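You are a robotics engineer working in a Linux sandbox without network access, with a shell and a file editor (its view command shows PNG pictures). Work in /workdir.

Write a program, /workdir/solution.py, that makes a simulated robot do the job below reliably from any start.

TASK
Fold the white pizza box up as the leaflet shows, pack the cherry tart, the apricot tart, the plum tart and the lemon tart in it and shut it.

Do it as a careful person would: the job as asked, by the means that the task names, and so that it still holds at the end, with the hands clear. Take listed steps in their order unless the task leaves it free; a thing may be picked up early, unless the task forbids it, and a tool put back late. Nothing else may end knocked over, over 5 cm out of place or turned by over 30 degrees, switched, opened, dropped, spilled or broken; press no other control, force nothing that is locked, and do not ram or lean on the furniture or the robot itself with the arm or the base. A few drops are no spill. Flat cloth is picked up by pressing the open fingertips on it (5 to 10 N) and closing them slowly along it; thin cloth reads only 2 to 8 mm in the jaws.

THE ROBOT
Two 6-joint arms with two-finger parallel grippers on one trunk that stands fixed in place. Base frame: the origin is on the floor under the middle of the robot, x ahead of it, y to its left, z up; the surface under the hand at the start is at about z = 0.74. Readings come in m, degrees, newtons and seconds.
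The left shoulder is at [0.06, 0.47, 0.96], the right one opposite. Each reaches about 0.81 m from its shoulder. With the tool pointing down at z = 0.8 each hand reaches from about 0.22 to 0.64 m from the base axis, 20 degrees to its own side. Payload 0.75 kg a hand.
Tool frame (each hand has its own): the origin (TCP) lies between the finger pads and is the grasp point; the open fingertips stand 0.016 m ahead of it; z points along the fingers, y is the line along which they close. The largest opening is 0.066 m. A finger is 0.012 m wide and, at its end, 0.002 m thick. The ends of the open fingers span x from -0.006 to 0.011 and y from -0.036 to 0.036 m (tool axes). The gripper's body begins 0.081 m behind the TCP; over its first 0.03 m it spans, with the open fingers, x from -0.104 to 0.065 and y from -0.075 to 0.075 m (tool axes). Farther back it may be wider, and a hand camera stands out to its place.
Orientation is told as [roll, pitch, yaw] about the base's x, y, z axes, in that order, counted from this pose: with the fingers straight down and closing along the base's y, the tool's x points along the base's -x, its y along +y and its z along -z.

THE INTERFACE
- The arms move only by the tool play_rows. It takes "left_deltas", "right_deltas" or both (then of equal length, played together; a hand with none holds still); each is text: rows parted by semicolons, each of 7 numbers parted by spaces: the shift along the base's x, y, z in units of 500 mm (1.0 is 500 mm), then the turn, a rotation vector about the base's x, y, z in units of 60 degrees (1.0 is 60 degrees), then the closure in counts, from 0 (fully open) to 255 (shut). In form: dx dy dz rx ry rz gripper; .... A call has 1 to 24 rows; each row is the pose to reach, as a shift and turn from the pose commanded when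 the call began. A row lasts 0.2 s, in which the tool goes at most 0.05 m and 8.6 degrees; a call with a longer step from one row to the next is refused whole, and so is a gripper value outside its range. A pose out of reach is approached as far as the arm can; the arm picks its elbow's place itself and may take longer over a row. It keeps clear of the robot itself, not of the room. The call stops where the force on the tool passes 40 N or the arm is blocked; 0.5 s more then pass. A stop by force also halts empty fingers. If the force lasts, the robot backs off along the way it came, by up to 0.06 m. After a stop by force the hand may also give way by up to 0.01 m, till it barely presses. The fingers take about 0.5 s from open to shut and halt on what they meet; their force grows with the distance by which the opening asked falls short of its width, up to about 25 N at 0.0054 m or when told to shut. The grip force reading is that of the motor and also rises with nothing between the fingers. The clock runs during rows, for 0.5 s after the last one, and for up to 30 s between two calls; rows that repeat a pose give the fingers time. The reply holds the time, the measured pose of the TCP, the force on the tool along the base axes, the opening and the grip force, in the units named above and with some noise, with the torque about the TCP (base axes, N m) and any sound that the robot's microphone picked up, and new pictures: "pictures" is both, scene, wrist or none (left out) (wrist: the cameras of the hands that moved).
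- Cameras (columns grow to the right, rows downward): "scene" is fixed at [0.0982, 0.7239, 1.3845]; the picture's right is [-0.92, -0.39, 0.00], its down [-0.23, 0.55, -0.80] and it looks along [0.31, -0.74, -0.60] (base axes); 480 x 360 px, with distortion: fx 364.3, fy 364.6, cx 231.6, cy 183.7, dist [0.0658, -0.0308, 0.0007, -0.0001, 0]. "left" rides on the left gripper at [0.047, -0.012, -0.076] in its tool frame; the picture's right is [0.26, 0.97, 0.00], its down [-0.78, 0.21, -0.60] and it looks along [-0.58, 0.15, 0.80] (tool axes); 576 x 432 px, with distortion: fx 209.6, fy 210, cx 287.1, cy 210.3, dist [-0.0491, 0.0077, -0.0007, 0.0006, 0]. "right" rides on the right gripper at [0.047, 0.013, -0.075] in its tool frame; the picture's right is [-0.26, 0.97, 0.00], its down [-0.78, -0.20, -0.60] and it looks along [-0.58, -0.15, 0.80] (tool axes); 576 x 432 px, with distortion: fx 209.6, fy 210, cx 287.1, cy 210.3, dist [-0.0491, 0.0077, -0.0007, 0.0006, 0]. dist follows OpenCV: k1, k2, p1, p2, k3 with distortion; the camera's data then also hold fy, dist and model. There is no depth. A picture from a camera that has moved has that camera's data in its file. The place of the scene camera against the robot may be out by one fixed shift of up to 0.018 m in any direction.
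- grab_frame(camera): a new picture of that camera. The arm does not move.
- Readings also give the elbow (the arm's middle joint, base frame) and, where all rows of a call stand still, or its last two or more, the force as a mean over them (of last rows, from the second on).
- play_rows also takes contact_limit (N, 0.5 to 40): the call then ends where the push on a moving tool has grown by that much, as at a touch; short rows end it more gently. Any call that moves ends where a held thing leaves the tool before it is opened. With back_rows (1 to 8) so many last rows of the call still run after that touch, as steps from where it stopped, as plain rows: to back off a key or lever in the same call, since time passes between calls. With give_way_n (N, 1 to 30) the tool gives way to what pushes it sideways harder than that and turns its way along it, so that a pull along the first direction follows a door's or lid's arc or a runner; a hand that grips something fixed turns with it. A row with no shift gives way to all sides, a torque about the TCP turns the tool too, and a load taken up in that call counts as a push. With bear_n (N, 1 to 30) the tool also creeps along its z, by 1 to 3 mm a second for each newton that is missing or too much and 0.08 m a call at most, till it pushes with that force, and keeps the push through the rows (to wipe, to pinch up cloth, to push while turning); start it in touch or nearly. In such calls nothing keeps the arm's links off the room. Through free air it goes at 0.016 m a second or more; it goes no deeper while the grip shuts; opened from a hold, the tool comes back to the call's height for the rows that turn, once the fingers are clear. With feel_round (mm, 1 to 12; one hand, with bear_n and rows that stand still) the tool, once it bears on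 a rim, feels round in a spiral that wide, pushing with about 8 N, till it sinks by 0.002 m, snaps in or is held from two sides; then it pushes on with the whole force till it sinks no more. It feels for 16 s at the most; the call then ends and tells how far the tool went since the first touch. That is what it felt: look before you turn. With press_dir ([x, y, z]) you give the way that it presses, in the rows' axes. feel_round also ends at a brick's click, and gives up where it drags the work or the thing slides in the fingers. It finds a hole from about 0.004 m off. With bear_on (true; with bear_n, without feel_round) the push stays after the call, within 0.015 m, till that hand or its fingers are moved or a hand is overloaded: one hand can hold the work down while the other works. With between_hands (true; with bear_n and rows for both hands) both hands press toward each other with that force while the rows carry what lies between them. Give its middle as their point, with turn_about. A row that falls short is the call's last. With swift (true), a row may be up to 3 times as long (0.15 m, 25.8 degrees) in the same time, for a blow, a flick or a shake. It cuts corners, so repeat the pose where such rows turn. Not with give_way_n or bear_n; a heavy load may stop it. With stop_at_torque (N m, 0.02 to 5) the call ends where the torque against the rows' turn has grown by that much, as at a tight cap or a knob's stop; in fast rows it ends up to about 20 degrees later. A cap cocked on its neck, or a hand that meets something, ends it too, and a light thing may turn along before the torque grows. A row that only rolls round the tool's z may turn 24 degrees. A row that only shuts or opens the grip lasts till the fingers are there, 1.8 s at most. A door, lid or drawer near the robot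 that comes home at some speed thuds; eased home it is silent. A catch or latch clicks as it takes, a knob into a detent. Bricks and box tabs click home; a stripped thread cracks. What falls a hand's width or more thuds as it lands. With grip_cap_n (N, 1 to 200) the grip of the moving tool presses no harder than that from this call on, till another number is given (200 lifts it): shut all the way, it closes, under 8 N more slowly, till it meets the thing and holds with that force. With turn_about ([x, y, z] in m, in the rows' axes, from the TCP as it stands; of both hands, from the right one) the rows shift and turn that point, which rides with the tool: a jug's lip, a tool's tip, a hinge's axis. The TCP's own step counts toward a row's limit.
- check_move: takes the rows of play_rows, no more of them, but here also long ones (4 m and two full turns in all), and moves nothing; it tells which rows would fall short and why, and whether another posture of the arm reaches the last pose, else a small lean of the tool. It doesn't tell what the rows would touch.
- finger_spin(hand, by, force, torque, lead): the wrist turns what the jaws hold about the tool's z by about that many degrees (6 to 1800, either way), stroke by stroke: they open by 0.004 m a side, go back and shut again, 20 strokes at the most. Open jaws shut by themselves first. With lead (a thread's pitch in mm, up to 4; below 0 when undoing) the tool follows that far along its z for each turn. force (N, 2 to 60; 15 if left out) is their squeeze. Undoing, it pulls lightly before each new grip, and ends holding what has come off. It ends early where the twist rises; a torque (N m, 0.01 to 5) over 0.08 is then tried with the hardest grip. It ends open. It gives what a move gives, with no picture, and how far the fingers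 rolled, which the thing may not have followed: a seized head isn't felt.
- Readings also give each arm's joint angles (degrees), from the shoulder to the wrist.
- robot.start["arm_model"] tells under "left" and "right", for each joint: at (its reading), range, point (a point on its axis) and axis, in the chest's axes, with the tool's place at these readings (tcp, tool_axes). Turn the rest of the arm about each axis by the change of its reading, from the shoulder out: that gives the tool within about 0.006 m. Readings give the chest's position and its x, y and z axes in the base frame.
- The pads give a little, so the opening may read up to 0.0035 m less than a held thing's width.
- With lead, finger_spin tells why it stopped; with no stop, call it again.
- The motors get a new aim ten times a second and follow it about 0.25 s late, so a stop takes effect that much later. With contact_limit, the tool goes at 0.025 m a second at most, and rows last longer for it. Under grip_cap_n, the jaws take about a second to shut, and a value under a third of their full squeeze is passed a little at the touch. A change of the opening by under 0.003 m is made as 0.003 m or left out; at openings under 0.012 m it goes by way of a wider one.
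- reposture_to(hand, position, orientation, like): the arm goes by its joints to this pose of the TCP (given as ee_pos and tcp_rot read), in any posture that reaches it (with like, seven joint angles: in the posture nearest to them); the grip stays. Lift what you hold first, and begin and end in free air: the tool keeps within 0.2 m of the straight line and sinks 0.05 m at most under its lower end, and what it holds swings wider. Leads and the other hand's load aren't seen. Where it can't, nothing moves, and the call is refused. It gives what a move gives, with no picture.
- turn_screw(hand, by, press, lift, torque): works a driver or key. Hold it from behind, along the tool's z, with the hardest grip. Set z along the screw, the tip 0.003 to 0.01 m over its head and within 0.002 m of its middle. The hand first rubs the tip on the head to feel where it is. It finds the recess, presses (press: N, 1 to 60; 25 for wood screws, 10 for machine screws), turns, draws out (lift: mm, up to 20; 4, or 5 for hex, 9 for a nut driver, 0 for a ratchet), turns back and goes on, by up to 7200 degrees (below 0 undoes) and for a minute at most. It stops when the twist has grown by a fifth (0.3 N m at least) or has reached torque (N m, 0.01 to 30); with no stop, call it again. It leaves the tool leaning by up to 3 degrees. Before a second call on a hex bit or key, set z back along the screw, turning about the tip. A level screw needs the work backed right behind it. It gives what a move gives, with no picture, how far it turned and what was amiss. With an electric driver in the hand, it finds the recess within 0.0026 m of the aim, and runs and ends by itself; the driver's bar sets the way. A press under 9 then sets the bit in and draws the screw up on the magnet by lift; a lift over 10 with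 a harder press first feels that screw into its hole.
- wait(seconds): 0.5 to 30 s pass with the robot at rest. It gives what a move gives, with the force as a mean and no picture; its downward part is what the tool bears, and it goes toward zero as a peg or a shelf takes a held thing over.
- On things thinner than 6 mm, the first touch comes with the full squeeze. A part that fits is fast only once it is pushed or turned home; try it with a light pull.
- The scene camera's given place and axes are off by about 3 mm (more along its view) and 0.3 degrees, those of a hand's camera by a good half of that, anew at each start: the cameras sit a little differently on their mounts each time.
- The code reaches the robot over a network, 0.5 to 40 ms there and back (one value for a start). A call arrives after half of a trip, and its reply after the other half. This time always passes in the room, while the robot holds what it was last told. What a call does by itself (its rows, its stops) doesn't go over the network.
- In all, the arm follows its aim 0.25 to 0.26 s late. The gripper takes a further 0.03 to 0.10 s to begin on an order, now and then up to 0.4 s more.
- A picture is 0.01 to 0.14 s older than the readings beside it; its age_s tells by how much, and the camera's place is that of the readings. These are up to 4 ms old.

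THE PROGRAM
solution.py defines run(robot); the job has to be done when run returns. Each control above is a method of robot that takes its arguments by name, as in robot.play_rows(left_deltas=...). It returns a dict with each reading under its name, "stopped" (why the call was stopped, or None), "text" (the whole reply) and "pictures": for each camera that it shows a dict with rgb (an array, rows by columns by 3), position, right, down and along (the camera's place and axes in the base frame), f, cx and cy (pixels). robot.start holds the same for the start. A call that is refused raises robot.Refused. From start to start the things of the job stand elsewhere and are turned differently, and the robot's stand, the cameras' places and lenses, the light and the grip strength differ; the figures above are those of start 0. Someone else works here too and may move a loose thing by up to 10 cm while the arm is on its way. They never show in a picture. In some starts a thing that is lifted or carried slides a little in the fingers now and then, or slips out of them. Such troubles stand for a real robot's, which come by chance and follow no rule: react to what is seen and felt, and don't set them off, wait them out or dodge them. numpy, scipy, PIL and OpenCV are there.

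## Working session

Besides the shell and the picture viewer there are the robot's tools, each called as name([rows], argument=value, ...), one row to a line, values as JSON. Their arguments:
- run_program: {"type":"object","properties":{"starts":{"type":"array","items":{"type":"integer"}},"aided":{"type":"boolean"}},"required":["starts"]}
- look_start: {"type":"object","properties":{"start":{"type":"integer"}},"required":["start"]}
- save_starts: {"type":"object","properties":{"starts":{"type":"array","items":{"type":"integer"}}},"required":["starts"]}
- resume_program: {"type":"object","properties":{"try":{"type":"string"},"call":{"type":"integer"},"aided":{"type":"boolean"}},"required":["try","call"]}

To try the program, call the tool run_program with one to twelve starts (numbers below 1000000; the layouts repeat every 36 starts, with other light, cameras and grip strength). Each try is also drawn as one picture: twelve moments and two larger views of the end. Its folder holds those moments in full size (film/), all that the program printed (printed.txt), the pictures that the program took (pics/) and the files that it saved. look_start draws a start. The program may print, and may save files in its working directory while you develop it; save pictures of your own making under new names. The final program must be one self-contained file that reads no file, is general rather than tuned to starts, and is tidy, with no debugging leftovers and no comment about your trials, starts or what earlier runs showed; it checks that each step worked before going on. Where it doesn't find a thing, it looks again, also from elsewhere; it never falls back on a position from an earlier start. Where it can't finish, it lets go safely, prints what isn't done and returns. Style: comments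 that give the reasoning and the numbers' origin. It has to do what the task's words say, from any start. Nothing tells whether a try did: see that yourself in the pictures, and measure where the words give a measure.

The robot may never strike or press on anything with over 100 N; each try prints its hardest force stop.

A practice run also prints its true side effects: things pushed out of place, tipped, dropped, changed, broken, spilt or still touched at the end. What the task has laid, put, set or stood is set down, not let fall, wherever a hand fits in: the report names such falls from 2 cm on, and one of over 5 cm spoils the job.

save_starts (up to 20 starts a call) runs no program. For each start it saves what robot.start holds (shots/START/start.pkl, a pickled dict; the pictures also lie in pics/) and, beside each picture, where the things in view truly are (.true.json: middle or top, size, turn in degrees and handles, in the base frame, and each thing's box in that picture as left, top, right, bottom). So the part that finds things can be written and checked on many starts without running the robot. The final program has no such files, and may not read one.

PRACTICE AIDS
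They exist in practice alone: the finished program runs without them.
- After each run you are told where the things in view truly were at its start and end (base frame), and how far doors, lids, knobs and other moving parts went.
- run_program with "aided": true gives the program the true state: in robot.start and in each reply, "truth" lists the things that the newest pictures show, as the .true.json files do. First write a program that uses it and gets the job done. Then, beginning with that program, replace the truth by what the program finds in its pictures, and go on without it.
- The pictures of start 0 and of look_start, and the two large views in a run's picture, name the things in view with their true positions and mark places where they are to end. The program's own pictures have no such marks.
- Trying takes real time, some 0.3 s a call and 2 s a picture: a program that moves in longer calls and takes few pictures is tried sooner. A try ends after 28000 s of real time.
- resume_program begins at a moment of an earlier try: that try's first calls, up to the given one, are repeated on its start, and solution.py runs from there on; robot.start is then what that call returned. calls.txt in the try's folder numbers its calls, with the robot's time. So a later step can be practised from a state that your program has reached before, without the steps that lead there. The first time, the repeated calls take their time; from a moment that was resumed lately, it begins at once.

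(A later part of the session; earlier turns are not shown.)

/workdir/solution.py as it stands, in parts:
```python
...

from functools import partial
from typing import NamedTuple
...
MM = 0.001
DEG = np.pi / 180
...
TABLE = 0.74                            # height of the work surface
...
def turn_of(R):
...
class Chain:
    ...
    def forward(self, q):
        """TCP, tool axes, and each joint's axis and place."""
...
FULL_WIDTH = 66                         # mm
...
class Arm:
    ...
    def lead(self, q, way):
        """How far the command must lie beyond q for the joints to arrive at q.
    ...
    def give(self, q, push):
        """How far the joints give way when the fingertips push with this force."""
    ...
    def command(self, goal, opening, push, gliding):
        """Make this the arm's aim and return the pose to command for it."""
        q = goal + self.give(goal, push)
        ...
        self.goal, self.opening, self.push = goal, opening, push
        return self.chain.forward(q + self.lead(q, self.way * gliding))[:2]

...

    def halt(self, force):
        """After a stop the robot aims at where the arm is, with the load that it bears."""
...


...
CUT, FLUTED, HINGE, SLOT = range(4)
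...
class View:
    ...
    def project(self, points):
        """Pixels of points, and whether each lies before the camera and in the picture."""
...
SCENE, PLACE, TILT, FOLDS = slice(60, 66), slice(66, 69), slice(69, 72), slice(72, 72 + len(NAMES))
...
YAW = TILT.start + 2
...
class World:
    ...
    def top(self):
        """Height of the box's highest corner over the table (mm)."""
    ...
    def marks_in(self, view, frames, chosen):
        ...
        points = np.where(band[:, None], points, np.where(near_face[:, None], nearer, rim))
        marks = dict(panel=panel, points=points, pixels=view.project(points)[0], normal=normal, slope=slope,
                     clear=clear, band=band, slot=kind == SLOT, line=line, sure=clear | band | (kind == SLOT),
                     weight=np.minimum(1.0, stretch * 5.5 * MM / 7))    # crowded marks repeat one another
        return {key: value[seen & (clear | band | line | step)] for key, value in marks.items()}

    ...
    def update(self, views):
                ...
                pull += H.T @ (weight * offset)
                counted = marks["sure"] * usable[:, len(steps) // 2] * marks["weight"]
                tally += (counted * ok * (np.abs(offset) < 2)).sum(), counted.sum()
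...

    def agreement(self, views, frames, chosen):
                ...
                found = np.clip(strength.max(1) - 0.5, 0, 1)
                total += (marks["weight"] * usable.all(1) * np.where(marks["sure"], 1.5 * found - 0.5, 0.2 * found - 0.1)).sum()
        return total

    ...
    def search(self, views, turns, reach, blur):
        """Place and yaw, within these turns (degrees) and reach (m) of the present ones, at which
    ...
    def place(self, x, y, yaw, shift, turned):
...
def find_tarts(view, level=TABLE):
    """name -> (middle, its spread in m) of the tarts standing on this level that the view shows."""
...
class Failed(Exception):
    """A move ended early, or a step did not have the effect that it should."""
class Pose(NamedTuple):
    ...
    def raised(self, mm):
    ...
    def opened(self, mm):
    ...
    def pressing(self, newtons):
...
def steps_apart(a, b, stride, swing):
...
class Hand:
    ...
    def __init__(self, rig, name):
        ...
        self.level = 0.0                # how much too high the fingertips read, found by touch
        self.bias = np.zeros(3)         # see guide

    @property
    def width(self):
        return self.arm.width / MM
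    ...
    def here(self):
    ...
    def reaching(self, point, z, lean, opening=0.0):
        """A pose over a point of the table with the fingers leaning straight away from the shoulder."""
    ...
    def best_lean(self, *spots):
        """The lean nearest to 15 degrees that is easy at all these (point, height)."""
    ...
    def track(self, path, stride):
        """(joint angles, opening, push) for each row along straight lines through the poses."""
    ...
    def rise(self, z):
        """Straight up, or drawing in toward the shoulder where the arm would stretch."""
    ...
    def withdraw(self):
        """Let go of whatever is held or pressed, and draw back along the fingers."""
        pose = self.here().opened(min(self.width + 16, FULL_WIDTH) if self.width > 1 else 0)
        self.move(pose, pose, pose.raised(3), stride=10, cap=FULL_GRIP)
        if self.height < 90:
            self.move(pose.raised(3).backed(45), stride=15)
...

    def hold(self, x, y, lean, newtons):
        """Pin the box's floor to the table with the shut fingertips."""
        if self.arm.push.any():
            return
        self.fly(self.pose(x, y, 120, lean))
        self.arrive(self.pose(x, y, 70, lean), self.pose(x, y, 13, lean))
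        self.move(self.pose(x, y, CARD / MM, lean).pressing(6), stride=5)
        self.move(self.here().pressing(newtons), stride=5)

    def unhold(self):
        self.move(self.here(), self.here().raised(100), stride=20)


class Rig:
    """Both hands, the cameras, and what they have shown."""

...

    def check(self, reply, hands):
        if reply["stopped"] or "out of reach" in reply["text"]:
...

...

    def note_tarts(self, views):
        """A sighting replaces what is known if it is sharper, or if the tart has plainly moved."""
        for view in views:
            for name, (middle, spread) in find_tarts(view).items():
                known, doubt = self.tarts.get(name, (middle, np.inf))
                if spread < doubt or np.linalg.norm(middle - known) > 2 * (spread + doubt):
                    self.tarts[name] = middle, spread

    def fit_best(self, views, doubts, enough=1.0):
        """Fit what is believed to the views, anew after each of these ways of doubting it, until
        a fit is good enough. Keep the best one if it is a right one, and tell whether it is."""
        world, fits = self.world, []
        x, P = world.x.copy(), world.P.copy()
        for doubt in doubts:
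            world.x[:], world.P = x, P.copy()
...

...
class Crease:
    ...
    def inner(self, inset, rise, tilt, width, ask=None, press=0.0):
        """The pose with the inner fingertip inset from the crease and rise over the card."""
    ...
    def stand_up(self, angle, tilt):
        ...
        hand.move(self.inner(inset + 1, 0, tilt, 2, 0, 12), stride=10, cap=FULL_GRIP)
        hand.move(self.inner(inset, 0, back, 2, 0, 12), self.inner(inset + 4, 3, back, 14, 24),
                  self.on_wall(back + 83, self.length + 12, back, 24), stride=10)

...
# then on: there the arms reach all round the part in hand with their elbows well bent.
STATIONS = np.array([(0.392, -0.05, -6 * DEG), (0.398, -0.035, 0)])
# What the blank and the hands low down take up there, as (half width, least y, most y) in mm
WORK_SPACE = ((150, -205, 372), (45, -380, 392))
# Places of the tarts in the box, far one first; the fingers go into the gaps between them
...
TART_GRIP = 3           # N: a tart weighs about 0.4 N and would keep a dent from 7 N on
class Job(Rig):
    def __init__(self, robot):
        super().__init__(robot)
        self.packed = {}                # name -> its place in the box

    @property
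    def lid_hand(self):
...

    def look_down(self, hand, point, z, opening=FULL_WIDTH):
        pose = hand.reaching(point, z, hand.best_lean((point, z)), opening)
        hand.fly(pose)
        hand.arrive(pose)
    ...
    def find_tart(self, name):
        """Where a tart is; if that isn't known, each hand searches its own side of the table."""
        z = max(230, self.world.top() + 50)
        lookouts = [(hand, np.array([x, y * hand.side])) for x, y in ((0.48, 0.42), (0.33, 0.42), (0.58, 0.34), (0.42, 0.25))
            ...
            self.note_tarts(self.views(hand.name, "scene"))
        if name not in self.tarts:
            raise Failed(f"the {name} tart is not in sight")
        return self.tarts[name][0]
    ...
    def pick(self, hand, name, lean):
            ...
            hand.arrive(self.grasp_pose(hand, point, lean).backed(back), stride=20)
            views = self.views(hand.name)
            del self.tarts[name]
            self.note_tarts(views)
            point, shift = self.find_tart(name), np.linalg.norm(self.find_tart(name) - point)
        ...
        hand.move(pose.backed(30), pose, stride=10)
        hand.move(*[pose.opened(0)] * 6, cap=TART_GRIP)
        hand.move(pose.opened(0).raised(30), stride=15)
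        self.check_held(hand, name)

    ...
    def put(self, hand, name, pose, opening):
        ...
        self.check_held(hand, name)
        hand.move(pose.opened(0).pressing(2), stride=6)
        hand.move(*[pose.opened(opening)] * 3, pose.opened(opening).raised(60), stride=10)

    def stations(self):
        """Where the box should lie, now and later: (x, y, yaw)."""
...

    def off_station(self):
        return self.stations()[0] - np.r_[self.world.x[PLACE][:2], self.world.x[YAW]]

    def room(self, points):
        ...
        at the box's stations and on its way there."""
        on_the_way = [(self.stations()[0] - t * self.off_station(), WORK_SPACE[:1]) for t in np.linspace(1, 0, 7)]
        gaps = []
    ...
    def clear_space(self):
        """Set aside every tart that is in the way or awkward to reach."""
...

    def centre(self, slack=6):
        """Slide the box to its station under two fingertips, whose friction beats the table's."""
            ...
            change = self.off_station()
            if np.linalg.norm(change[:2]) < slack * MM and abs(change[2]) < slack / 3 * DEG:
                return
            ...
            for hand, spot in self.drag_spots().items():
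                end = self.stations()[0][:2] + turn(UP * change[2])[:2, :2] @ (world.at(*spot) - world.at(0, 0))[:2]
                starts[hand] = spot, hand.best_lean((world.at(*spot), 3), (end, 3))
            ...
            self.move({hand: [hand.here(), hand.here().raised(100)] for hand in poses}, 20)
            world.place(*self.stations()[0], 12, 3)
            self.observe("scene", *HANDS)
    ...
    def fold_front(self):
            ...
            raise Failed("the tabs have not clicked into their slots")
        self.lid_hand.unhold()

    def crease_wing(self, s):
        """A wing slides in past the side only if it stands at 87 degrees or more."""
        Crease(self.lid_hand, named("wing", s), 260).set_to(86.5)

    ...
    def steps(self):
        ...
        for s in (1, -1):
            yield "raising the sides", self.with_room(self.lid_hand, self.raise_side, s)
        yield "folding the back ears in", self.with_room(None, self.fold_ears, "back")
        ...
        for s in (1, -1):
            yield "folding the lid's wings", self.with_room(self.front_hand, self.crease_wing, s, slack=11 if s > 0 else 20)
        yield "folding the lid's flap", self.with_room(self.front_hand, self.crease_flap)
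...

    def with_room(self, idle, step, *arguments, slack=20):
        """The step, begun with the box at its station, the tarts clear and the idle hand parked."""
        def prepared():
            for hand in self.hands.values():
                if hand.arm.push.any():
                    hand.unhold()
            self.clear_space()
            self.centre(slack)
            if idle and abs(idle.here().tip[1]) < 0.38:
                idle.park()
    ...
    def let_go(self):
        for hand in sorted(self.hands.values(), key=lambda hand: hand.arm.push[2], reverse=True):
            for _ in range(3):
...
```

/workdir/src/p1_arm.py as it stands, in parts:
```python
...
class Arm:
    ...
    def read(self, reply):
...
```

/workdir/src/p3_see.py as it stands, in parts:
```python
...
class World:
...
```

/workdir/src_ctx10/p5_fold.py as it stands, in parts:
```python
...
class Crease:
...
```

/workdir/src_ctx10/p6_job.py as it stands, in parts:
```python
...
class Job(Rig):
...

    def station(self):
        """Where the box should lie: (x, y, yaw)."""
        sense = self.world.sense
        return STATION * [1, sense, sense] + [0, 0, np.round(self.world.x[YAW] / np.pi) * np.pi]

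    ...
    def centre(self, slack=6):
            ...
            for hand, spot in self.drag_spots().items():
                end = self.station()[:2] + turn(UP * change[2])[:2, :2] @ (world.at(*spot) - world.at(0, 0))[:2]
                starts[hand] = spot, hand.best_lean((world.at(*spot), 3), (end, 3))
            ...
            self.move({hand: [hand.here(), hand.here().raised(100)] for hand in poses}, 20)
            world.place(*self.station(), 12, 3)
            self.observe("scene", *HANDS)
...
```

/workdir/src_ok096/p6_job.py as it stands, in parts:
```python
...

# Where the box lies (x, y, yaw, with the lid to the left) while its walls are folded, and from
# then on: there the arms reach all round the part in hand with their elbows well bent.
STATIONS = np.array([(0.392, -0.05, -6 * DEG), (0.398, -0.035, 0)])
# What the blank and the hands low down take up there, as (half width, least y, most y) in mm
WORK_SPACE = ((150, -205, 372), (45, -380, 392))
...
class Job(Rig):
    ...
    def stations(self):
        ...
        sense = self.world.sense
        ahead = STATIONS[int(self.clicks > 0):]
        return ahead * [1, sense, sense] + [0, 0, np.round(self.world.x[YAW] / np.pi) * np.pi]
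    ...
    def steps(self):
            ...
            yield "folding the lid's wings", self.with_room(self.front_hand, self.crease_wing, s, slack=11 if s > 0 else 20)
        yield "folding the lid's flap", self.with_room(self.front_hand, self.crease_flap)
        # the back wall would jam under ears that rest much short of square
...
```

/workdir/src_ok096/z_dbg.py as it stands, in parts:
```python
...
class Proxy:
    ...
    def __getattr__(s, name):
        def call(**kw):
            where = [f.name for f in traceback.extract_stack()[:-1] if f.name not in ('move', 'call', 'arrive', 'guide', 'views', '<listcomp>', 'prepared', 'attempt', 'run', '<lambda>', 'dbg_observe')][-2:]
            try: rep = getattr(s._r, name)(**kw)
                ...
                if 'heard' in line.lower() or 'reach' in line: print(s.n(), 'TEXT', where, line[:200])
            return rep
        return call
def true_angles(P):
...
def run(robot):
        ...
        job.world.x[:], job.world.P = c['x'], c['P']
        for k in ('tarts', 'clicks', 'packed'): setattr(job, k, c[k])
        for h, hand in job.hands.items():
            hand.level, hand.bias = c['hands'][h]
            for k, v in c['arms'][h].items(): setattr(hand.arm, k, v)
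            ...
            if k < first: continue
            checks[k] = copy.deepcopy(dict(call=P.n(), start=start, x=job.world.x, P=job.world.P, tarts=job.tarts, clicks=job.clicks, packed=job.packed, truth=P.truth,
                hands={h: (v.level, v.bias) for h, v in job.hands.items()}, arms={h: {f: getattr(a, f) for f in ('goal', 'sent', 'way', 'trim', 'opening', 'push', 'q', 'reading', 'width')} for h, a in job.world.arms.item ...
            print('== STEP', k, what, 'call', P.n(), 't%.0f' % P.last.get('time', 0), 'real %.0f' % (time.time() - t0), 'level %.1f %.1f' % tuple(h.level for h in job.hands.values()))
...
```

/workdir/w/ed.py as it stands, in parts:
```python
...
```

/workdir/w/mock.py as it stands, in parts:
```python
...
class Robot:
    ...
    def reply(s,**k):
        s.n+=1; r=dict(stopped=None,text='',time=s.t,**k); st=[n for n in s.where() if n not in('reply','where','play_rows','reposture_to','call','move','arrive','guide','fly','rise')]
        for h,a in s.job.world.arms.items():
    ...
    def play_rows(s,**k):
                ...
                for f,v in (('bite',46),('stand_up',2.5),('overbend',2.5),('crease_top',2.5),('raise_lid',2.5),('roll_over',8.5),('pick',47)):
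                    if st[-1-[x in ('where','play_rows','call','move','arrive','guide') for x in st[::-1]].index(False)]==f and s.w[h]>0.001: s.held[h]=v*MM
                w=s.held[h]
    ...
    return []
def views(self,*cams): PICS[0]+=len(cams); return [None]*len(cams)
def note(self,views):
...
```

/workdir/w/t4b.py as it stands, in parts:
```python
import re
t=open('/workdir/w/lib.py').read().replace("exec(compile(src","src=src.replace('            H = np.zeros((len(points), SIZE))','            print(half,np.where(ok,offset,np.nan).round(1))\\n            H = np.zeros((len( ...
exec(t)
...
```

```bash
cd /workdir && python3 w/tips.py 097_start8 lr 386-408 | cut -c1-150; python3 w/tips.py 094 r 278-296 | cut -c1-150
```

```text
386 fly  l (  -2.2    1.5 132.6) (  -2.1   58.8  99.9) w66.0 z[ -1 -30] F[-21  15   0] miss[  19.9 -315.5  -84.3] L0.0 
387 hold  l (  -2.0   30.2  10.2) (  -2.0   30.2  10.2) w0.0 z[  0 -30] F[ 0 -1 -2] miss[-2.   0.2 -2.8] L0.0 
388 hold  l (  -0.4   29.8   3.4) (  -0.4   29.8   3.4) w0.0 z[  0 -30] F[ 4 -3  7] miss[-0.4 -0.2  0.6] L0.0 
389 hold  l (  -0.0   30.0   3.2) (  -0.0   30.0   3.2) w0.0 z[  0 -30] F[ 6 -3 22] miss[ 0.4  0.2 -0.3] L0.0 
390 fly  r (   0.0 -214.8 111.6) (   0.1 -150.1 122.9) w65.7 z[ 0 10] F[-11  -9   0] miss[ 18.7  20.3 -85.9] L1.4 
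391 roll_over  r (   0.2 -194.6 112.1) (   0.5 -132.9 134.7) w65.7 z[ 0 20] F[1 2 0] miss[0.3 1.8 0.7] L1.4 
392 roll_over  r (  -0.0 -206.6  45.3) (   0.2 -175.7 103.3) w65.7 z[ 0 62] F[ 4  1 -4] miss[ 0.1 -0.  -0.2] L1.4 
393 roll_over  r (  -1.3 -133.9   9.9) (  -0.5 -103.1  67.9) w65.7 z[ 0 62] F[-1 -1 -6] miss[-0.9  0.6 -1.7] L1.4 
394 roll_over  r (   2.2 -114.6  40.2) (   1.9  -84.2  98.8) w66.0 z[ 0 63] F[ 5  1 -2] miss[2.  2.9 2.7] L1.4 
395 roll_over  r (  -0.6 -110.1  40.5) (  -0.8  -79.5  99.0) w66.0 z[ 0 62] F[ 6  3 -4] miss[0.9 2.3 1.2] L1.4 
396 roll_over  r (  -1.0 -106.4  40.9) (  -0.5  -75.6  99.3) w66.0 z[ 0 62] F[-1 -3  1] miss[0.3 0.8 0.1] L1.4 
397 roll_over  r (  -1.8 -106.3  38.9) (  -1.2  -71.3  74.8) w50.2 z[ 0 46] F[-1 -5 -1] miss[-1.  0. -1.] L1.4 
398 roll_over  r (  -1.2 -101.4  41.3) (  -0.9  -59.2  63.5) w47.7 z[ 0 28] F[4 2 1] miss[-1.4  3.   1. ] L1.4 
399 roll_over  r (  -0.9  -98.3  48.0) (  -0.9  -55.9  51.3) w42.5 z[0 4] F[-3  0 11] miss[-1.9  4.3  7.2] L1.4 
400 roll_over  r (   0.9 -103.4  40.6) (   0.7  -64.5  69.4) w48.4 z[ 0 36] F[-1 -1 -2] miss[-0.8  0.7 -0.3] L1.4 
401 roll_over  r (   0.1 -104.2  35.1) (   0.2  -61.5  36.6) w42.8 z[-1  2] F[ 3  3 -2] miss[-0.9 -2.5 -6.3] L1.4 
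402 roll_over  r (  -3.1 -102.6  24.0) (  -3.1  -62.9  23.4) w39.7 z[-1 -1] F[-6 -8  0] miss[-4.1 -4.3 -7.6] L1.4 
403 roll_over  r (  -0.6  -98.3  16.9) (  -0.8  -66.7  16.4) w31.6 z[-1 -1] F[-2 -3  1] miss[-3.2 -3.2 -6.3] L1.4 
404 roll_over  r (   0.5  -98.1  12.3) (   0.4  -72.1  12.1) w26.0 z[ 0 -1] F[-2 -3  1] miss[-2.5 -3.3 -5.1] L1.4 
405 roll_over  r (   0.6  -98.0  12.3) (   0.5  -74.1  12.1) w23.9 z[-1 -1] F[-1 -2  9] miss[-2.1 -1.2 -0.2] L1.4 
406 roll_over  r (   0.4  -98.0  12.3) (   0.4  -82.2  12.4) w15.8 z[0 0] F[-3 -1  9] miss[-2.   0.5  1.3] L1.4 
407 withdraw  r (  -0.4 -103.4  14.9) (  -0.6  -71.2  15.2) w32.2 z[0 1] F[ 4  7 -1] miss[-0.9  2.8 -0.3] L1.4 
408 withdraw  r (   1.9 -105.8  60.3) (   1.9  -73.9  60.4) w31.9 z[0 0] F[ 1  1 -2] miss[ 1.2  0.3 -0. ] L1.4 
278 roll_over  r (  -0.3 -104.9  42.5) (  -0.1  -74.2 100.9) w66.0 z[ 0 62] F[-2 -5 -1] miss[-0.7 -0.1  0.6] L1.2 
279 roll_over  r (  -1.3 -102.9  41.4) (  -1.2  -69.9  75.8) w47.7 z[ 0 46] F[ 1 -3 -2] miss[-1.9  1.3  0.6] L1.2 
280 roll_over  r (  -0.2 -100.3  41.2) (  -0.3  -60.3  62.5) w45.3 z[ 0 28] F[1 1 3] miss[-1.7  3.4  0.3] L1.2 
281 roll_over  r (  -0.4  -97.4  44.2) (  -0.4  -54.5  47.6) w43.1 z[0 5] F[-2  1  7] miss[-2.   5.7  3.3] L1.2 
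282 roll_over  r (   0.9 -101.3  42.8) (   0.4  -64.0  70.6) w46.5 z[ 0 37] F[ 2  0 -1] miss[-1.2  3.   1.2] L1.2 
283 roll_over  r (   0.1 -104.5  38.4) (   0.3  -60.6  40.4) w44.0 z[0 3] F[-5 -4 -1] miss[-1.2 -0.4 -2.8] L1.2 
284 roll_over  r (  -2.4 -101.8  24.5) (  -2.3  -63.7  24.2) w38.1 z[-1  0] F[-5 -5  0] miss[-3.7 -2.3 -7.1] L1.2 
285 roll_over  r (   0.1  -97.4  17.0) (  -0.1  -65.5  16.8) w31.9 z[-1  0] F[ 6 10  1] miss[-2.5 -0.2 -6.2] L1.2 
286 roll_over  r (   0.1  -98.9  12.7) (  -0.0  -71.0  12.6) w27.9 z[-1  0] F[ 7 11  1] miss[-2.5 -0.7 -4.8] L1.2 
287 roll_over  r (   0.0  -96.6  12.1) (  -0.1  -73.4  12.2) w23.2 z[0 0] F[-1  0  3] miss[-2.5  2.4 -0.4] L1.2 
288 roll_over  r (   0.2  -96.1  13.4) (   0.2  -88.0  13.5) w8.1 z[0 0] F[-6 -5  7] miss[-2.3  1.5  2.3] L1.2 
289 lock  r (   0.2  -96.4  13.5) (   0.2  -87.7  13.6) w8.7 z[0 0] F[ 2  2 -2] miss[-0.   0.   0.1] L1.2 
290 lock  r (   0.2  -96.6  13.5) (   0.2  -87.6  13.6) w9.0 z[0 0] F[ 2  2 -1] miss[-0.   0.   0.1] L1.2 
291 lock  r (   0.2  -96.6  13.5) (   0.2  -87.6  13.6) w9.0 z[0 0] F[ 2  1 -2] miss[-0.   0.   0.1] L1.2 
292 lock  r (   0.2  -96.6  13.5) (   0.2  -87.6  13.6) w9.0 z[0 0] F[ 2  1 -1] miss[-0.   0.   0.1] L1.2 
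293 lock  r (  -1.0  -96.9  11.2) (  -1.0  -87.6  11.3) w9.3 z[0 0] F[-2 -3  0] miss[-1.2 -0.2 -0.2] L1.2 
294 lock  r (  -1.1  -97.1   8.7) (  -1.2  -87.8   8.7) w9.3 z[-1  0] F[-4 -6  0] miss[-1.4 -0.4 -0.8] L1.2 
295 lock  r (  -2.4 -102.3  68.1) (  -2.6  -78.1  68.3) w24.2 z[-1  0] F[ 4  5 -2] miss[-1.4  2.2 -0.5] L1.2 
296 rise  r (  -3.2 -100.0 110.9) (  -3.6  -75.8 111.2) w24.2 z[-1  1] F[ 2  2 -1] miss[-0.9  2.3  1.1] L1.2 
```

```bash
cd /workdir && python3 - <<'EOF'
exec(open('/workdir/w/lib.py').read())
D=load('097_start8')
for n in list(range(232,237))+[240+1,243,250,257,262,270,290,315,320]+list(range(325,341))+list(range(357,373,2))+[370,371]+list(range(389,407,2)):
    e=D['log'][n-1]; r=e['rep']
    if 'left_ee_pos' in r: print(n,e['tag'][-18:],r['left_ee_pos'],r['left_wrist_force'],r['right_finger_force'],end=' || ' if n%2 else '\n')
EOF
```

```text
232 <module>/unhold [0.5084, 0.0527, 0.8667] [3.9, -1.5, 0.5] 21.2
233 fold_ears/fly [0.5086, 0.053, 0.8665] [-13.1, 10.2, -2.6] 21.5 || 234 hold/fly [0.4194, -0.0051, 0.8813] [18.4, -17.7, -2.2] 21.4
235 fold_ears/hold [0.4217, -0.0033, 0.7663] [-5.8, 5.8, -3.0] 21.4 || 236 fold_ears/hold [0.4221, -0.0031, 0.7644] [-3.5, 3.1, 7.5] 21.6
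241 old_ears/swing_ear [0.4223, -0.0026, 0.7642] [4.6, -5.2, 16.3] 21.4 || 243 old_ears/swing_ear [0.4224, -0.0025, 0.764] [4.0, -4.8, 17.6] 21.7 || 250 set_to/fly [0.4223, -0.0023, 0.764] [2.2, -5.0, 17.7] 21.4
257 bite/seat [0.4224, -0.0022, 0.7639] [1.8, -3.0, 16.9] 9.5 || 262 set_to/bite [0.4224, -0.002, 0.7638] [0.9, -2.1, 18.4] 16.4
270 bite/seat [0.4221, -0.0018, 0.7642] [-0.1, -1.7, 18.1] 0.1
290 let_go/withdraw [0.4221, -0.0016, 0.7642] [0.4, 0.0, 19.0] 0.1
315 d_front/crease_top [0.4206, 0.0008, 0.7641] [-5.0, 2.8, 19.8] 2.4 || 320 d_front/crease_top [0.4212, 0.002, 0.764] [-2.4, 2.6, 21.0] 31.5
325 fold_front/fly [0.4212, 0.0019, 0.764] [-2.7, 3.2, 20.5] 0.1 || 326 ld_front/roll_over [0.4212, 0.0019, 0.764] [-1.1, 1.6, 20.0] 0.1
327 ld_front/roll_over [0.4212, 0.0019, 0.764] [-0.8, 1.3, 21.2] 0.0 || 328 ld_front/roll_over [0.4212, 0.0018, 0.764] [-0.5, 2.1, 20.6] 0.0
329 ld_front/roll_over [0.4212, 0.0019, 0.764] [-0.9, 2.4, 21.7] 0.1 || 330 ld_front/roll_over [0.4212, 0.0019, 0.764] [-0.3, 1.4, 20.6] 0.1
331 ld_front/roll_over [0.4212, 0.0019, 0.764] [-0.6, 1.7, 20.0] 0.0 || 332 ld_front/roll_over [0.4212, 0.0019, 0.764] [-0.8, 1.6, 20.2] 1.2
333 ld_front/roll_over [0.4213, 0.0019, 0.764] [-0.5, 0.5, 19.9] 1.2 || 334 ld_front/roll_over [0.4213, 0.0018, 0.764] [-0.5, 1.2, 19.0] 2.2
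335 ld_front/roll_over [0.4213, 0.0019, 0.764] [-1.0, 1.5, 21.8] 1.6 || 336 ld_front/roll_over [0.4212, 0.0018, 0.764] [-0.7, 1.8, 20.2] 1.6
337 ld_front/roll_over [0.4212, 0.0018, 0.764] [-1.0, 1.6, 20.6] 1.3 || 338 ld_front/roll_over [0.4213, 0.0018, 0.764] [-0.2, 1.0, 20.4] 1.4
339 ld_front/roll_over [0.421, 0.0014, 0.7642] [-6.5, 5.9, 2.6] 0.7 || 340 let_go/withdraw [0.4208, 0.0013, 0.7645] [-5.3, 3.2, 1.2] 1.1
357 fold_front/hold [0.427, -0.0083, 0.764] [-12.6, 10.9, 20.3] 0.1 || 359 ld_front/roll_over [0.427, -0.0083, 0.764] [-10.4, 8.6, 19.7] 0.0 || 361 ld_front/roll_over [0.4271, -0.0084, 0.764] [-7.2, 8.7, 20.8] 0.0 || 363 ld_front/roll_over [0.4271, -0.0084, 0.764] [-6.5, 6.7, 20.0] 0.1 || 365 ld_front/roll_over [0.4272, -0.0084, 0.764] [-5.3, 5.4, 20.0] 1.6 || 367 ld_front/roll_over [0.4273, -0.0086, 0.764] [-3.7, 4.0, 19.7] 0.1 || 369 ld_front/roll_over [0.4272, -0.0086, 0.7641] [-3.3, 4.1, 20.2] 0.4 || 371 ld_front/roll_over [0.4269, -0.0089, 0.7643] [-5.8, 5.5, 2.6] 0.8 || 370 ld_front/roll_over [0.4272, -0.0087, 0.7641] [-2.8, 2.8, 21.8] 0.1
371 ld_front/roll_over [0.4269, -0.0089, 0.7643] [-5.8, 5.5, 2.6] 0.8 || 389 fold_front/hold [0.4256, -0.0157, 0.7642] [6.0, -4.1, 21.9] 0.0 || 391 ld_front/roll_over [0.4256, -0.0157, 0.7642] [8.0, -5.8, 20.7] 0.0 || 393 ld_front/roll_over [0.4256, -0.0157, 0.7642] [3.6, -2.3, 20.2] 0.0 || 395 ld_front/roll_over [0.4256, -0.0157, 0.7642] [3.6, -1.8, 20.2] 0.6 || 397 ld_front/roll_over [0.4257, -0.0156, 0.7642] [2.5, -2.0, 19.7] 0.5 || 399 ld_front/roll_over [0.4258, -0.0157, 0.7641] [1.0, 0.2, 19.1] 0.1 || 401 ld_front/roll_over [0.4257, -0.0157, 0.7642] [-0.9, 1.2, 20.5] 0.8 || 403 ld_front/roll_over [0.4258, -0.0157, 0.7642] [-1.5, -0.1, 19.4] 1.4 || 405 ld_front/roll_over [0.4258, -0.0156, 0.7639] [-0.3, 0.6, 18.8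] 18.8 || 
```

```bash
cd /workdir
cat > /tmp/e2.py <<'EOF'
exec(open('w/ed.py').read())
between('p1', '    def halt(self, force):', None, '''    def slacken(self, force):
        """After a stop the robot aims at where the arm is, with the load that it still bears."""
        self.sent = self.chain.forward(self.q + self.lead(self.q, np.zeros(6)) + self.give(self.q, -force))[:2]

    def halt(self, force):
        self.slacken(force)
        self.goal, self.push = self.q.copy(), -force
''')
sub('p4', '''        self.bias = np.zeros(3)         # see guide
''', '''        self.bias = np.zeros(3)         # see guide
        self.pin = 0                    # N with which it pins the box to the table
        self.tart = None                # name of the tart that it holds
''')
sub('p4', '''        pose = self.here().opened(min(self.width + 16, FULL_WIDTH) if self.width > 1 else 0)
''', '''        pose = self.here().opened(min(self.width + 16, FULL_WIDTH) if self.width > 1 else 0)
        self.pin, self.tart = 0, None
''')
sub('p4', '''        if self.arm.push.any():
            return
''', '''        if self.pin:
            return
''')
sub('p4', '''        self.move(self.here().pressing(newtons), stride=5)

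    def unhold(self):
        self.move(self.here(), self.here().raised(100), stride=20)
''', '''        self.move(self.here().pressing(newtons), stride=5)
        self.pin = newtons

    def unhold(self):
        if self.pin:
            self.pin = 0
            self.move(self.here(), self.here().raised(100), stride=20)
''')
between('p4', '    def check(self, reply, hands):', '    def views(self', '''    def check(self, reply, moved):
        """Raise Failed if the call was cut short; False if only the card has slid from the fingers.

        A stop slackens both arms, so a hand that pins the box has to press anew.
        """
        if not reply["stopped"] and "out of reach" not in reply["text"]:
            return True
        harmless = "left the tool" in str(reply["stopped"]) and not any(hand.tart for hand in moved)
        for hand in self.hands.values():
            if hand in moved or reply["stopped"]:
                (hand.arm.slacken if harmless and hand in moved else hand.arm.halt)(np.array(reply[hand.name + "_wrist_force"]))
        for hand in self.hands.values():
            if hand.pin and hand not in moved:
                hand.move(hand.here().pressing(hand.pin), stride=5)
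        if not harmless:
            raise Failed(reply["stopped"] or "a row fell short")
        return False

    def move(self, paths, stride=30, cap=None):
        """Play the paths (hand -> poses) together; the shorter one waits at its end.

        Each joint is led by its friction while it turns. The lead is taken back in two last
        rows, so that a hand at rest presses with just what its lag is worth.
        """
        tracks = {hand: hand.track(path, stride) for hand, path in paths.items()}
        for hand in tracks:
            hand.arm.way = np.zeros(6)
        rows = [{hand: hand.arm.command(*track[min(i, len(track) - 1)], gliding=i <= len(track)) for hand, track in tracks.items()}
                for i in range(max(map(len, tracks.values())) + 2)]
        while rows:
            rows = self.play(rows, cap)

    def play(self, aims, cap):
        """Make one call toward these aims (hand -> place, axes, opening); return those left over."""
        last, rows = {hand: hand.arm.sent for hand in aims[0]}, []
        for aim in aims:
            parts = int(max(steps_apart(last[hand], aim[hand], 0.048, 8.3 * DEG) for hand in aim)) + 1
            rows += [{hand: (*between(last[hand], aim[hand], k / parts), aim[hand][2]) for hand in aim} for k in range(1, parts + 1)]
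            last = aim
        arguments, count = {} if cap is None else {"grip_cap_n": cap}, min(len(rows), 24)
        for hand in last:
            p0, R0 = hand.arm.sent
            arguments[hand.name + "_deltas"] = "; ".join(
                " ".join(f"{v:.6f}" for v in np.r_[(p - p0) / 0.5, turn_of(R @ R0.T) / (60 * DEG)])
                + f" {np.clip(255 * (1 - opening / FULL_WIDTH), 0, 255):.0f}" for p, R, opening in (row[hand] for row in rows[:count]))
        reply = self.call("play_rows", **arguments)
        for hand in last:
            hand.arm.sent = rows[count - 1][hand][:2]
        if self.check(reply, last):
            return rows[count:]
        stop = re.search(r"row (\\d+)", reply["stopped"])
        return rows[min(int(stop[1]) if stop else count, len(rows) - 1):]

''')
sub('p1', "        return self.chain.forward(q + self.lead(q, self.way * gliding))[:2]", "        return *self.chain.forward(q + self.lead(q, self.way * gliding))[:2], opening")
sub('p1', '''"""Make this the arm's aim and return the pose to command for it."""''', '''"""Make this the arm's aim; return the place, axes and opening to command for it."""''')
sub('p1', "from functools import partial", "import re\nfrom functools import partial")
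between('p4', '    def note_tarts(self', '    def fit_best', '''    def note_tarts(self, views):
        """A sighting replaces what is known if it is sharper, or if the tart has plainly moved.
        From afar two fillings may look alike; of two names for one place the sharper one counts."""
        for view in views:
            for name, (middle, spread) in find_tarts(view).items():
                rivals = [other for other, (place, _) in self.tarts.items() if other != name and np.linalg.norm(place - middle) < 35 * MM]
                known, doubt = self.tarts.get(name, (middle, np.inf))
                if (spread < doubt or np.linalg.norm(middle - known) > 2 * (spread + doubt)) and all(
                        spread < self.tarts[other][1] for other in rivals):
                    self.tarts[name] = middle, spread
                    for other in rivals:
                        del self.tarts[other]

''')
# marks that are due
sub('p3', '''        marks = dict(panel=panel, points=points, pixels=view.project(points)[0], normal=normal, slope=slope,
                     clear=clear, band=band, slot=kind == SLOT, line=line, sure=clear | band | (kind == SLOT),
''', '''        # beyond x = 0.63 the white leaflet or the wall may lie behind an edge, so that it needn't show
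        ground = view.eye[:2] - back[:, :2] * ((view.eye[2] - TABLE) / np.maximum(back[:, 2], 1e-6))[:, None]
        dark = (ground[:, 0] < 0.63) & (np.abs(ground[:, 1]) < 0.6)
        marks = dict(panel=panel, points=points, pixels=view.project(points)[0], normal=normal, slope=slope,
                     clear=clear, band=band, slot=kind == SLOT, line=line, sure=clear | band | (kind == SLOT),
                     due=clear & dark | band | (kind == SLOT),
''')
sub('p3', 'counted = marks["sure"] * usable', 'counted = marks["due"] * usable')
sub('p3', 'np.where(marks["sure"], 1.5 * found - 0.5, 0.2 * found - 0.1)', 'np.select([marks["due"], marks["sure"]], [1.5 * found - 0.5, found], 0.2 * found - 0.1)')
# job
sub('p6', '''    def look_down(self, hand, point, z, opening=FULL_WIDTH):
        pose = hand.reaching(point, z, hand.best_lean((point, z)), opening)
''', '''    def look_down(self, hand, point, z, lean=None):
        pose = hand.reaching(point, z, hand.best_lean((point, z)) if lean is None else lean, FULL_WIDTH)
''')
between('p6', '        z = max(230, self.world.top() + 50)', '        if name not in self.tarts:\n            raise Failed(f"the {name} tart is not in sight")', '''        z = max(240, self.world.top() + 50)
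        # looking straight down from there, a camera sees 0.1 m to the front and to the back
        lookouts = [(hand, np.array([x, y * hand.side])) for y in (0.42, 0.26) for x in (0.43, 0.3, 0.56) for hand in self.hands.values()]
        # the red and the purple tart are tried on the left first only to save time
        for hand, point in sorted(lookouts, key=lambda lookout: (lookout[0].side > 0) != (name in ("cherry", "plum"))):
            if name in self.tarts:
                break
            hand.rise(z)
            self.look_down(hand, point, z, 4)
            self.note_tarts(self.views(hand.name, "scene"))
''')
sub('p6', '''        hand.move(*[pose.opened(0)] * 6, cap=TART_GRIP)
''', '''        hand.move(*[pose.opened(0)] * 6, cap=TART_GRIP)
        hand.tart = name
''')
sub('p6', '''        hand.move(pose.opened(0).pressing(2), stride=6)
''', '''        hand.move(pose.opened(0).pressing(2), stride=6)
        hand.tart = None
''')
sub('p6', '''            views = self.views(hand.name)
            del self.tarts[name]
''', '''            views = self.views(hand.name)
            self.tarts.pop(name, None)
''')
sub('p6', "            del self.tarts[name]\n            raise Failed(f\"the {name} tart is not in the fingers\")", "            self.tarts.pop(name, None)\n            raise Failed(f\"the {name} tart is not in the fingers\")")
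sub('p6', "STATIONS = np.array([(0.392, -0.05, -6 * DEG), (0.398, -0.035, 0)])", """STATIONS = np.array([(0.4, -0.045, -6 * DEG), (0.402, -0.035, 0)])
# It lies this much nearer (mm) for work on its far side, and as much farther off for work on its
# near side, where the arm would otherwise come too close to the robot's body.
LEEWAY = 10""")
sub('p6', "WORK_SPACE = ((150, -205, 372), (45, -380, 392))", "WORK_SPACE = ((140 + LEEWAY, -205, 372), (45, -380, 392))")
sub('p6', '''        self.packed = {}                # name -> its place in the box
''', '''        self.packed = {}                # name -> its place in the box
        self.busy_side = 1              # the side of the box that is worked on: 1 far, -1 near, 0 both
''')
sub('p6', '''        return self.stations()[0] - np.r_[self.world.x[PLACE][:2], self.world.x[YAW]]
''', '''        return self.station() - np.r_[self.world.x[PLACE][:2], self.world.x[YAW]]
''')
sub('p6', '''    def off_station(self):''', '''    def station(self):
        return self.stations()[0] - [self.busy_side * LEEWAY * MM, 0, 0]

    def off_station(self):''')
sub('p6', "(self.stations()[0] - t * self.off_station(), WORK_SPACE[:1])", "(self.station() - t * self.off_station(), WORK_SPACE[:1])")
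sub('p6', "end = self.stations()[0][:2] +", "end = self.station()[:2] +")
sub('p6', "world.place(*self.stations()[0], 12, 3)", "world.place(*self.station(), 12, 3)")
sub('p6', '''            if np.linalg.norm(change[:2]) < slack * MM and abs(change[2]) < slack / 3 * DEG:''', '''            if (np.abs(change) < (slack * MM, 18 * MM, 5 * DEG)).all():''')
sub('p6', "def centre(self, slack=6):", "def centre(self, slack=7):")
sub('p6', "self.with_room(self.lid_hand, self.raise_side, s)", "self.with_room(self.lid_hand, self.raise_side, s, side=s)")
sub('p6', "self.crease_wing, s, slack=11 if s > 0 else 20)", "self.crease_wing, s, side=s)")
sub('p6', "def with_room(self, idle, step, *arguments, slack=20):", "def with_room(self, idle, step, *arguments, side=0):")
sub('p6', '''                if hand.arm.push.any():
                    hand.unhold()
            self.clear_space()
            self.centre(slack)
''', '''                hand.unhold()
            self.busy_side = side
            self.clear_space()
            self.centre(7 if side else 22)
''')
sub('p6', "key=lambda hand: hand.arm.push[2], reverse=True", "key=lambda hand: hand.pin")
sub('p5', "hand.move(self.inner(inset, 0, back, 2, 0, 12), self.inner(inset + 4", "hand.move(self.inner(inset, 0, back, 2, 0, 5), self.inner(inset + 4")
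# harness
sub('z_', "            return rep\n", """            if name == 'play_rows' and where[-1] in CFG.get('peek', []):
                cam = 'right' if 'right_deltas' in kw else 'left'
                pic = s._r.grab_frame(camera=cam); s.log.append({'name': 'grab_frame', 'args': {}, 'rep': pic, 'tag': 'peek', 'state': s.log[-1]['state']}); s.seen(pic)
                print(s.n() - 1, 'peek', where[-1], 'w%.1f f%.1f' % (rep[cam + '_width'] / MM, rep[cam + '_finger_force']), ' '.join('%s=%.0f' % (short(n), a) for n, a in true_angles(s).items() if true_name(n, W.sense) in s.fresh and a > 3))
            return rep
""")
sub('z_', "for k in ('tarts', 'clicks', 'packed'): setattr(job, k, c[k])", "for k in ('tarts', 'clicks', 'packed'): setattr(job, k, c[k])\n        job.busy_side = c.get('busy_side', 0)")
sub('z_', "hand.level, hand.bias = c['hands'][h]", "hand.level, hand.bias = c['hands'][h][:2]; hand.pin = c['hands'][h][2] if len(c['hands'][h]) > 2 else round(-c['arms'][h]['push'][2])")
sub('z_', "(v.level, v.bias) for h", "(v.level, v.bias, v.pin) for h")
sub('z_', "packed=job.packed,", "packed=job.packed, busy_side=job.busy_side,")
sub('z_', "if f.name not in ('move', 'call',", "if f.name not in ('move', 'play', 'call',")
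EOF
python3 /tmp/e2.py && cat > mk.sh <<'EOF'
#!/bin/bash
# [PEEK='"a","b"'] mk.sh until tries [run step]  : development build;  mk.sh final : the program alone
cd /workdir
if [ "$1" = final ]; then cat src/p?_*.py > solution.py; else
echo "{\"until\": ${1:-99}, \"tries\": ${2:-3}, \"resume\": [\"${3:-}\", ${4:-0}], \"peek\": [${PEEK:-}]}" > cfg.json
cat src/p?_*.py src/z_dbg.py > solution.py; fi
python3 -m py_compile solution.py && python3 -m pyflakes solution.py 2>/dev/null | grep -v imported; true
EOF
sed -i "s/'where','play_rows','call','move'/'where','play_rows','play','call','move'/; s/'reposture_to','call','move'/'reposture_to','play','call','move'/" w/mock.py
PEEK='"roll_over","lock"' ./mk.sh 8 2 097_start8 7 && timeout 500 python3 w/mock.py 50 8 2>&1 | tail -16 | cut -c1-200
```

```text
   put apricot right [ 0.47 -0.46]
   put cherry left [0.45 0.  ]
   put apricot right [ 0.45 -0.07]
   put plum left [0.38 0.  ]
   put lemon right [ 0.38 -0.07]
calls 489 t 951.7000000000012 pics [133]
   (4, 'overbend', 'r') [ 48.  45. 552.]
   (5, 'swing_ear', 'l') [ 48.  27. 173.]
   (7, 'measure', 'r') [ 78.  51. 160.]
   (7, 'bite', 'r') [ 71.  41. 150.]
   (7, 'crease_top', 'r') [ 66.  36. 133.]
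   (7, 'roll_over', 'r') [ 83.  32. 151.]
   (7, 'lock', 'r') [ 85.  53. 161.]
   (7, 'press_home', 'r') [ 83.  58. 167.]
   (7, 'unhold', 'l') [ 68.  52. 155.]
   (11, 'swing_ear', 'l') [ 63.  27. 169.]
```

```bash
cd /workdir && cat > /tmp/e3.py <<'EOF'
exec(open('w/ed.py').read())
between('p6', '# Where the box lies (x, y, yaw', '# What the blank and the hands', '''# Where the box lies (x, y, yaw, with the lid to the left) until its far side stands, until its
# front wall is locked, and from then on: there the arms reach all round the part in hand with
# their elbows well bent, and keep clear of the robot's own shelf.
STATIONS = np.array([(0.39, -0.05, -6 * DEG), (0.403, -0.045, -6 * DEG), (0.398, -0.035, 0)])
''')
sub('p6', "(140 + LEEWAY, -205, 372)", "(150, -205, 372)")
sub('p6', '''        self.busy_side = 1              # the side of the box that is worked on: 1 far, -1 near, 0 both
''', '')
sub('p6', '''    def station(self):
        return self.stations()[0] - [self.busy_side * LEEWAY * MM, 0, 0]

''', '')
sub('p6', "self.station()", "self.stations()[0]", 0)
sub('p6', "ahead = STATIONS[int(self.clicks > 0):]", 'ahead = STATIONS[2 if self.clicks else int(self.world.angle("side+") > 70):]')
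sub('p6', "(np.abs(change) < (slack * MM, 18 * MM, 5 * DEG)).all()", "(np.abs(change) < (slack * MM, (slack + 6) * MM, (slack / 4 + 2) * DEG)).all()")
sub('p6', "def centre(self, slack=7):", "def centre(self, slack=5):")
sub('p6', "self.raise_side, s, side=s)", "self.raise_side, s, slack=5)")
sub('p6', "self.crease_wing, s, side=s)", "self.crease_wing, s, slack=11 if s > 0 else 18)")
sub('p6', "*arguments, side=0):", "*arguments, slack=12):")
sub('p6', "            self.busy_side = side\n", "")
sub('p6', "self.centre(7 if side else 22)", "self.centre(slack)")
sub('p6', "self.with_room(self.front_hand, self.crease_flap)", "self.with_room(self.front_hand, self.crease_flap, slack=18)")
sub('z_', "\n        job.busy_side = c.get('busy_side', 0)", "")
sub('z_', " busy_side=job.busy_side,", "")
EOF
python3 /tmp/e3.py; PEEK='"roll_over","lock"' ./mk.sh 8 2 097_start8 7 && timeout 500 python3 w/mock.py 50 8 2>&1 | tail -12 | cut -c1-200
```

```text
   put apricot right [ 0.43 -0.07]
   put plum left [0.36 0.  ]
   put lemon right [ 0.36 -0.07]
calls 481 t 938.3000000000011 pics [128]
   (7, 'measure', 'r') [ 80.  51. 160.]
   (7, 'bite', 'r') [ 73.  40. 150.]
   (7, 'crease_top', 'r') [ 68.  36. 133.]
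   (7, 'roll_over', 'r') [ 85.  31. 151.]
   (7, 'lock', 'r') [ 87.  52. 161.]
   (7, 'press_home', 'r') [ 85.  58. 167.]
   (7, 'unhold', 'l') [ 70.  51. 155.]
   (11, 'swing_ear', 'l') [ 68.  25. 169.]
```

resume_program(try="097_start8", call=249, aided=true)

```text
start 8: the program ran to its end; ended at 582 s after 147 calls; force stops 1, the hardest at 40 N; side effects: none; picture: runs/098_start8/film.png
truly, at the start (base frame, m): white pizza box middle [0.41, -0.125, 0.741], turned -2.0 degrees; cherry tart middle [0.361, 0.388, 0.751], turned -47.0 degrees; white pizza box inside top [0.41, -0.123, 0.743], turned -2.0 degrees; apricot tart middle [0.45, -0.415, 0.751], turned 57.0 degrees; plum tart middle [0.538, 0.393, 0.751], turned 169.0 degrees; lemon tart middle [0.56, -0.455, 0.751], turned -56.0 degrees; white pizza box inner wall middle [0.403, -0.3, 0.741], turned to 0.0 degrees (shut 90.0, open 0.0); white pizza box wall top middle [0.404, -0.273, 0.741], turned to -0.0 degrees (shut 90.0, open 0.0); white pizza box front wall middle [0.405, -0.246, 0.741], turned to -0.0 degrees (shut 90.0, open 0.0); white pizza box right front ear middle [0.52, -0.252, 0.741], turned to -0.0 degrees (shut 90.0, open 0.0); white pizza box left front ear middle [0.289, -0.243, 0.741], turned to -0.0 degrees (shut 90.0, open 0.0); white pizza box left back ear middle [0.299, -0.001, 0.741], turned to 0.0 degrees (shut 90.0, open 0.0); white pizza box left lid wing middle [0.313, 0.118, 0.741], turned to 0.0 degrees (shut 90.0, open 0.0); white pizza box back wall middle [0.414, -0.004, 0.741], turned to -0.0 degrees (shut 90.0, open 0.0); white pizza box lid middle [0.418, 0.111, 0.741], turned to 0.0 degrees (shut 90.0, open 0.0); white pizza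 box right side middle [0.525, -0.129, 0.741], turned to 0.0 degrees (shut 90.0, open 0.0)
truly, at the end (base frame, m): white pizza box middle [0.399, -0.038, 0.741], turned -7.0 degrees; cherry tart middle [0.361, 0.388, 0.751], turned -47.0 degrees; white pizza box inside top [0.399, -0.037, 0.743], turned -7.0 degrees; apricot tart middle [0.457, -0.467, 0.751], turned 51.0 degrees; plum tart middle [0.538, 0.393, 0.751], turned 169.0 degrees; lemon tart middle [0.56, -0.455, 0.751], turned -56.0 degrees; white pizza box wall top middle [0.386, -0.131, 0.79], turned to 84.4 degrees (shut 90.0, open 0.0); white pizza box inner wall middle [0.387, -0.127, 0.767], turned to 94.7 degrees (shut 90.0, open 0.0); white pizza box front wall middle [0.386, -0.134, 0.766], turned to 89.4 degrees (shut 90.0, open 0.0); white pizza box right front ear middle [0.449, -0.139, 0.766], turned to 89.6 degrees (shut 90.0, open 0.0); white pizza box left back ear middle [0.346, 0.07, 0.766], turned to 73.7 degrees (shut 90.0, open 0.0); white pizza box right back ear middle [0.477, 0.053, 0.766], turned to 72.7 degrees (shut 90.0, open 0.0); white pizza box left side middle [0.307, -0.026, 0.766], turned to 88.9 degrees (shut 90.0, open 0.0); white pizza box right side middle [0.49, -0.05, 0.766], turned to 88.9 degrees (shut 90.0, open 0.0); white pizza box back wall middle [0.414, 0.081, 0.742], turned to 0.0 degrees (shut 90.0, open 0.0); white pizza box lid middle [0.429, 0.196, 0.742], turned to -0.0 degrees (shut 90.0, open 0.0)
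truly, parts that move: white pizza box inner wall turns from 90 (shut) to 0 (open) degrees: 0 at the start, 0 to 108.8 on the way, 94.7 at the end; white pizza box wall top turns from 90 (shut) to 0 (open) degrees: -0 at the start, -0.9 to 108 on the way, 84.4 at the end; white pizza box front wall turns from 90 (shut) to 0 (open) degrees: -0 at the start, -0.2 to 91.6 on the way, 89.4 at the end; white pizza box right front ear turns from 90 (shut) to 0 (open) degrees: -0 at the start, -8.3 to 146 on the way, 89.6 at the end; white pizza box left front ear turns from 90 (shut) to 0 (open) degrees: -0 at the start, -8.1 to 145.2 on the way, 89.6 at the end; white pizza box left back ear turns from 90 (shut) to 0 (open) degrees: 0 at the start, -8.2 to 143 on the way, 73.7 at the end; white pizza box left lid wing turns from 90 (shut) to 0 (open) degrees: 0 at the start, 0 to 0.2 on the way, 0.1 at the end; white pizza box back wall turns from 90 (shut) to 0 (open) degrees: -0 at the start, -0.7 to 0.1 on the way, 0 at the end
```

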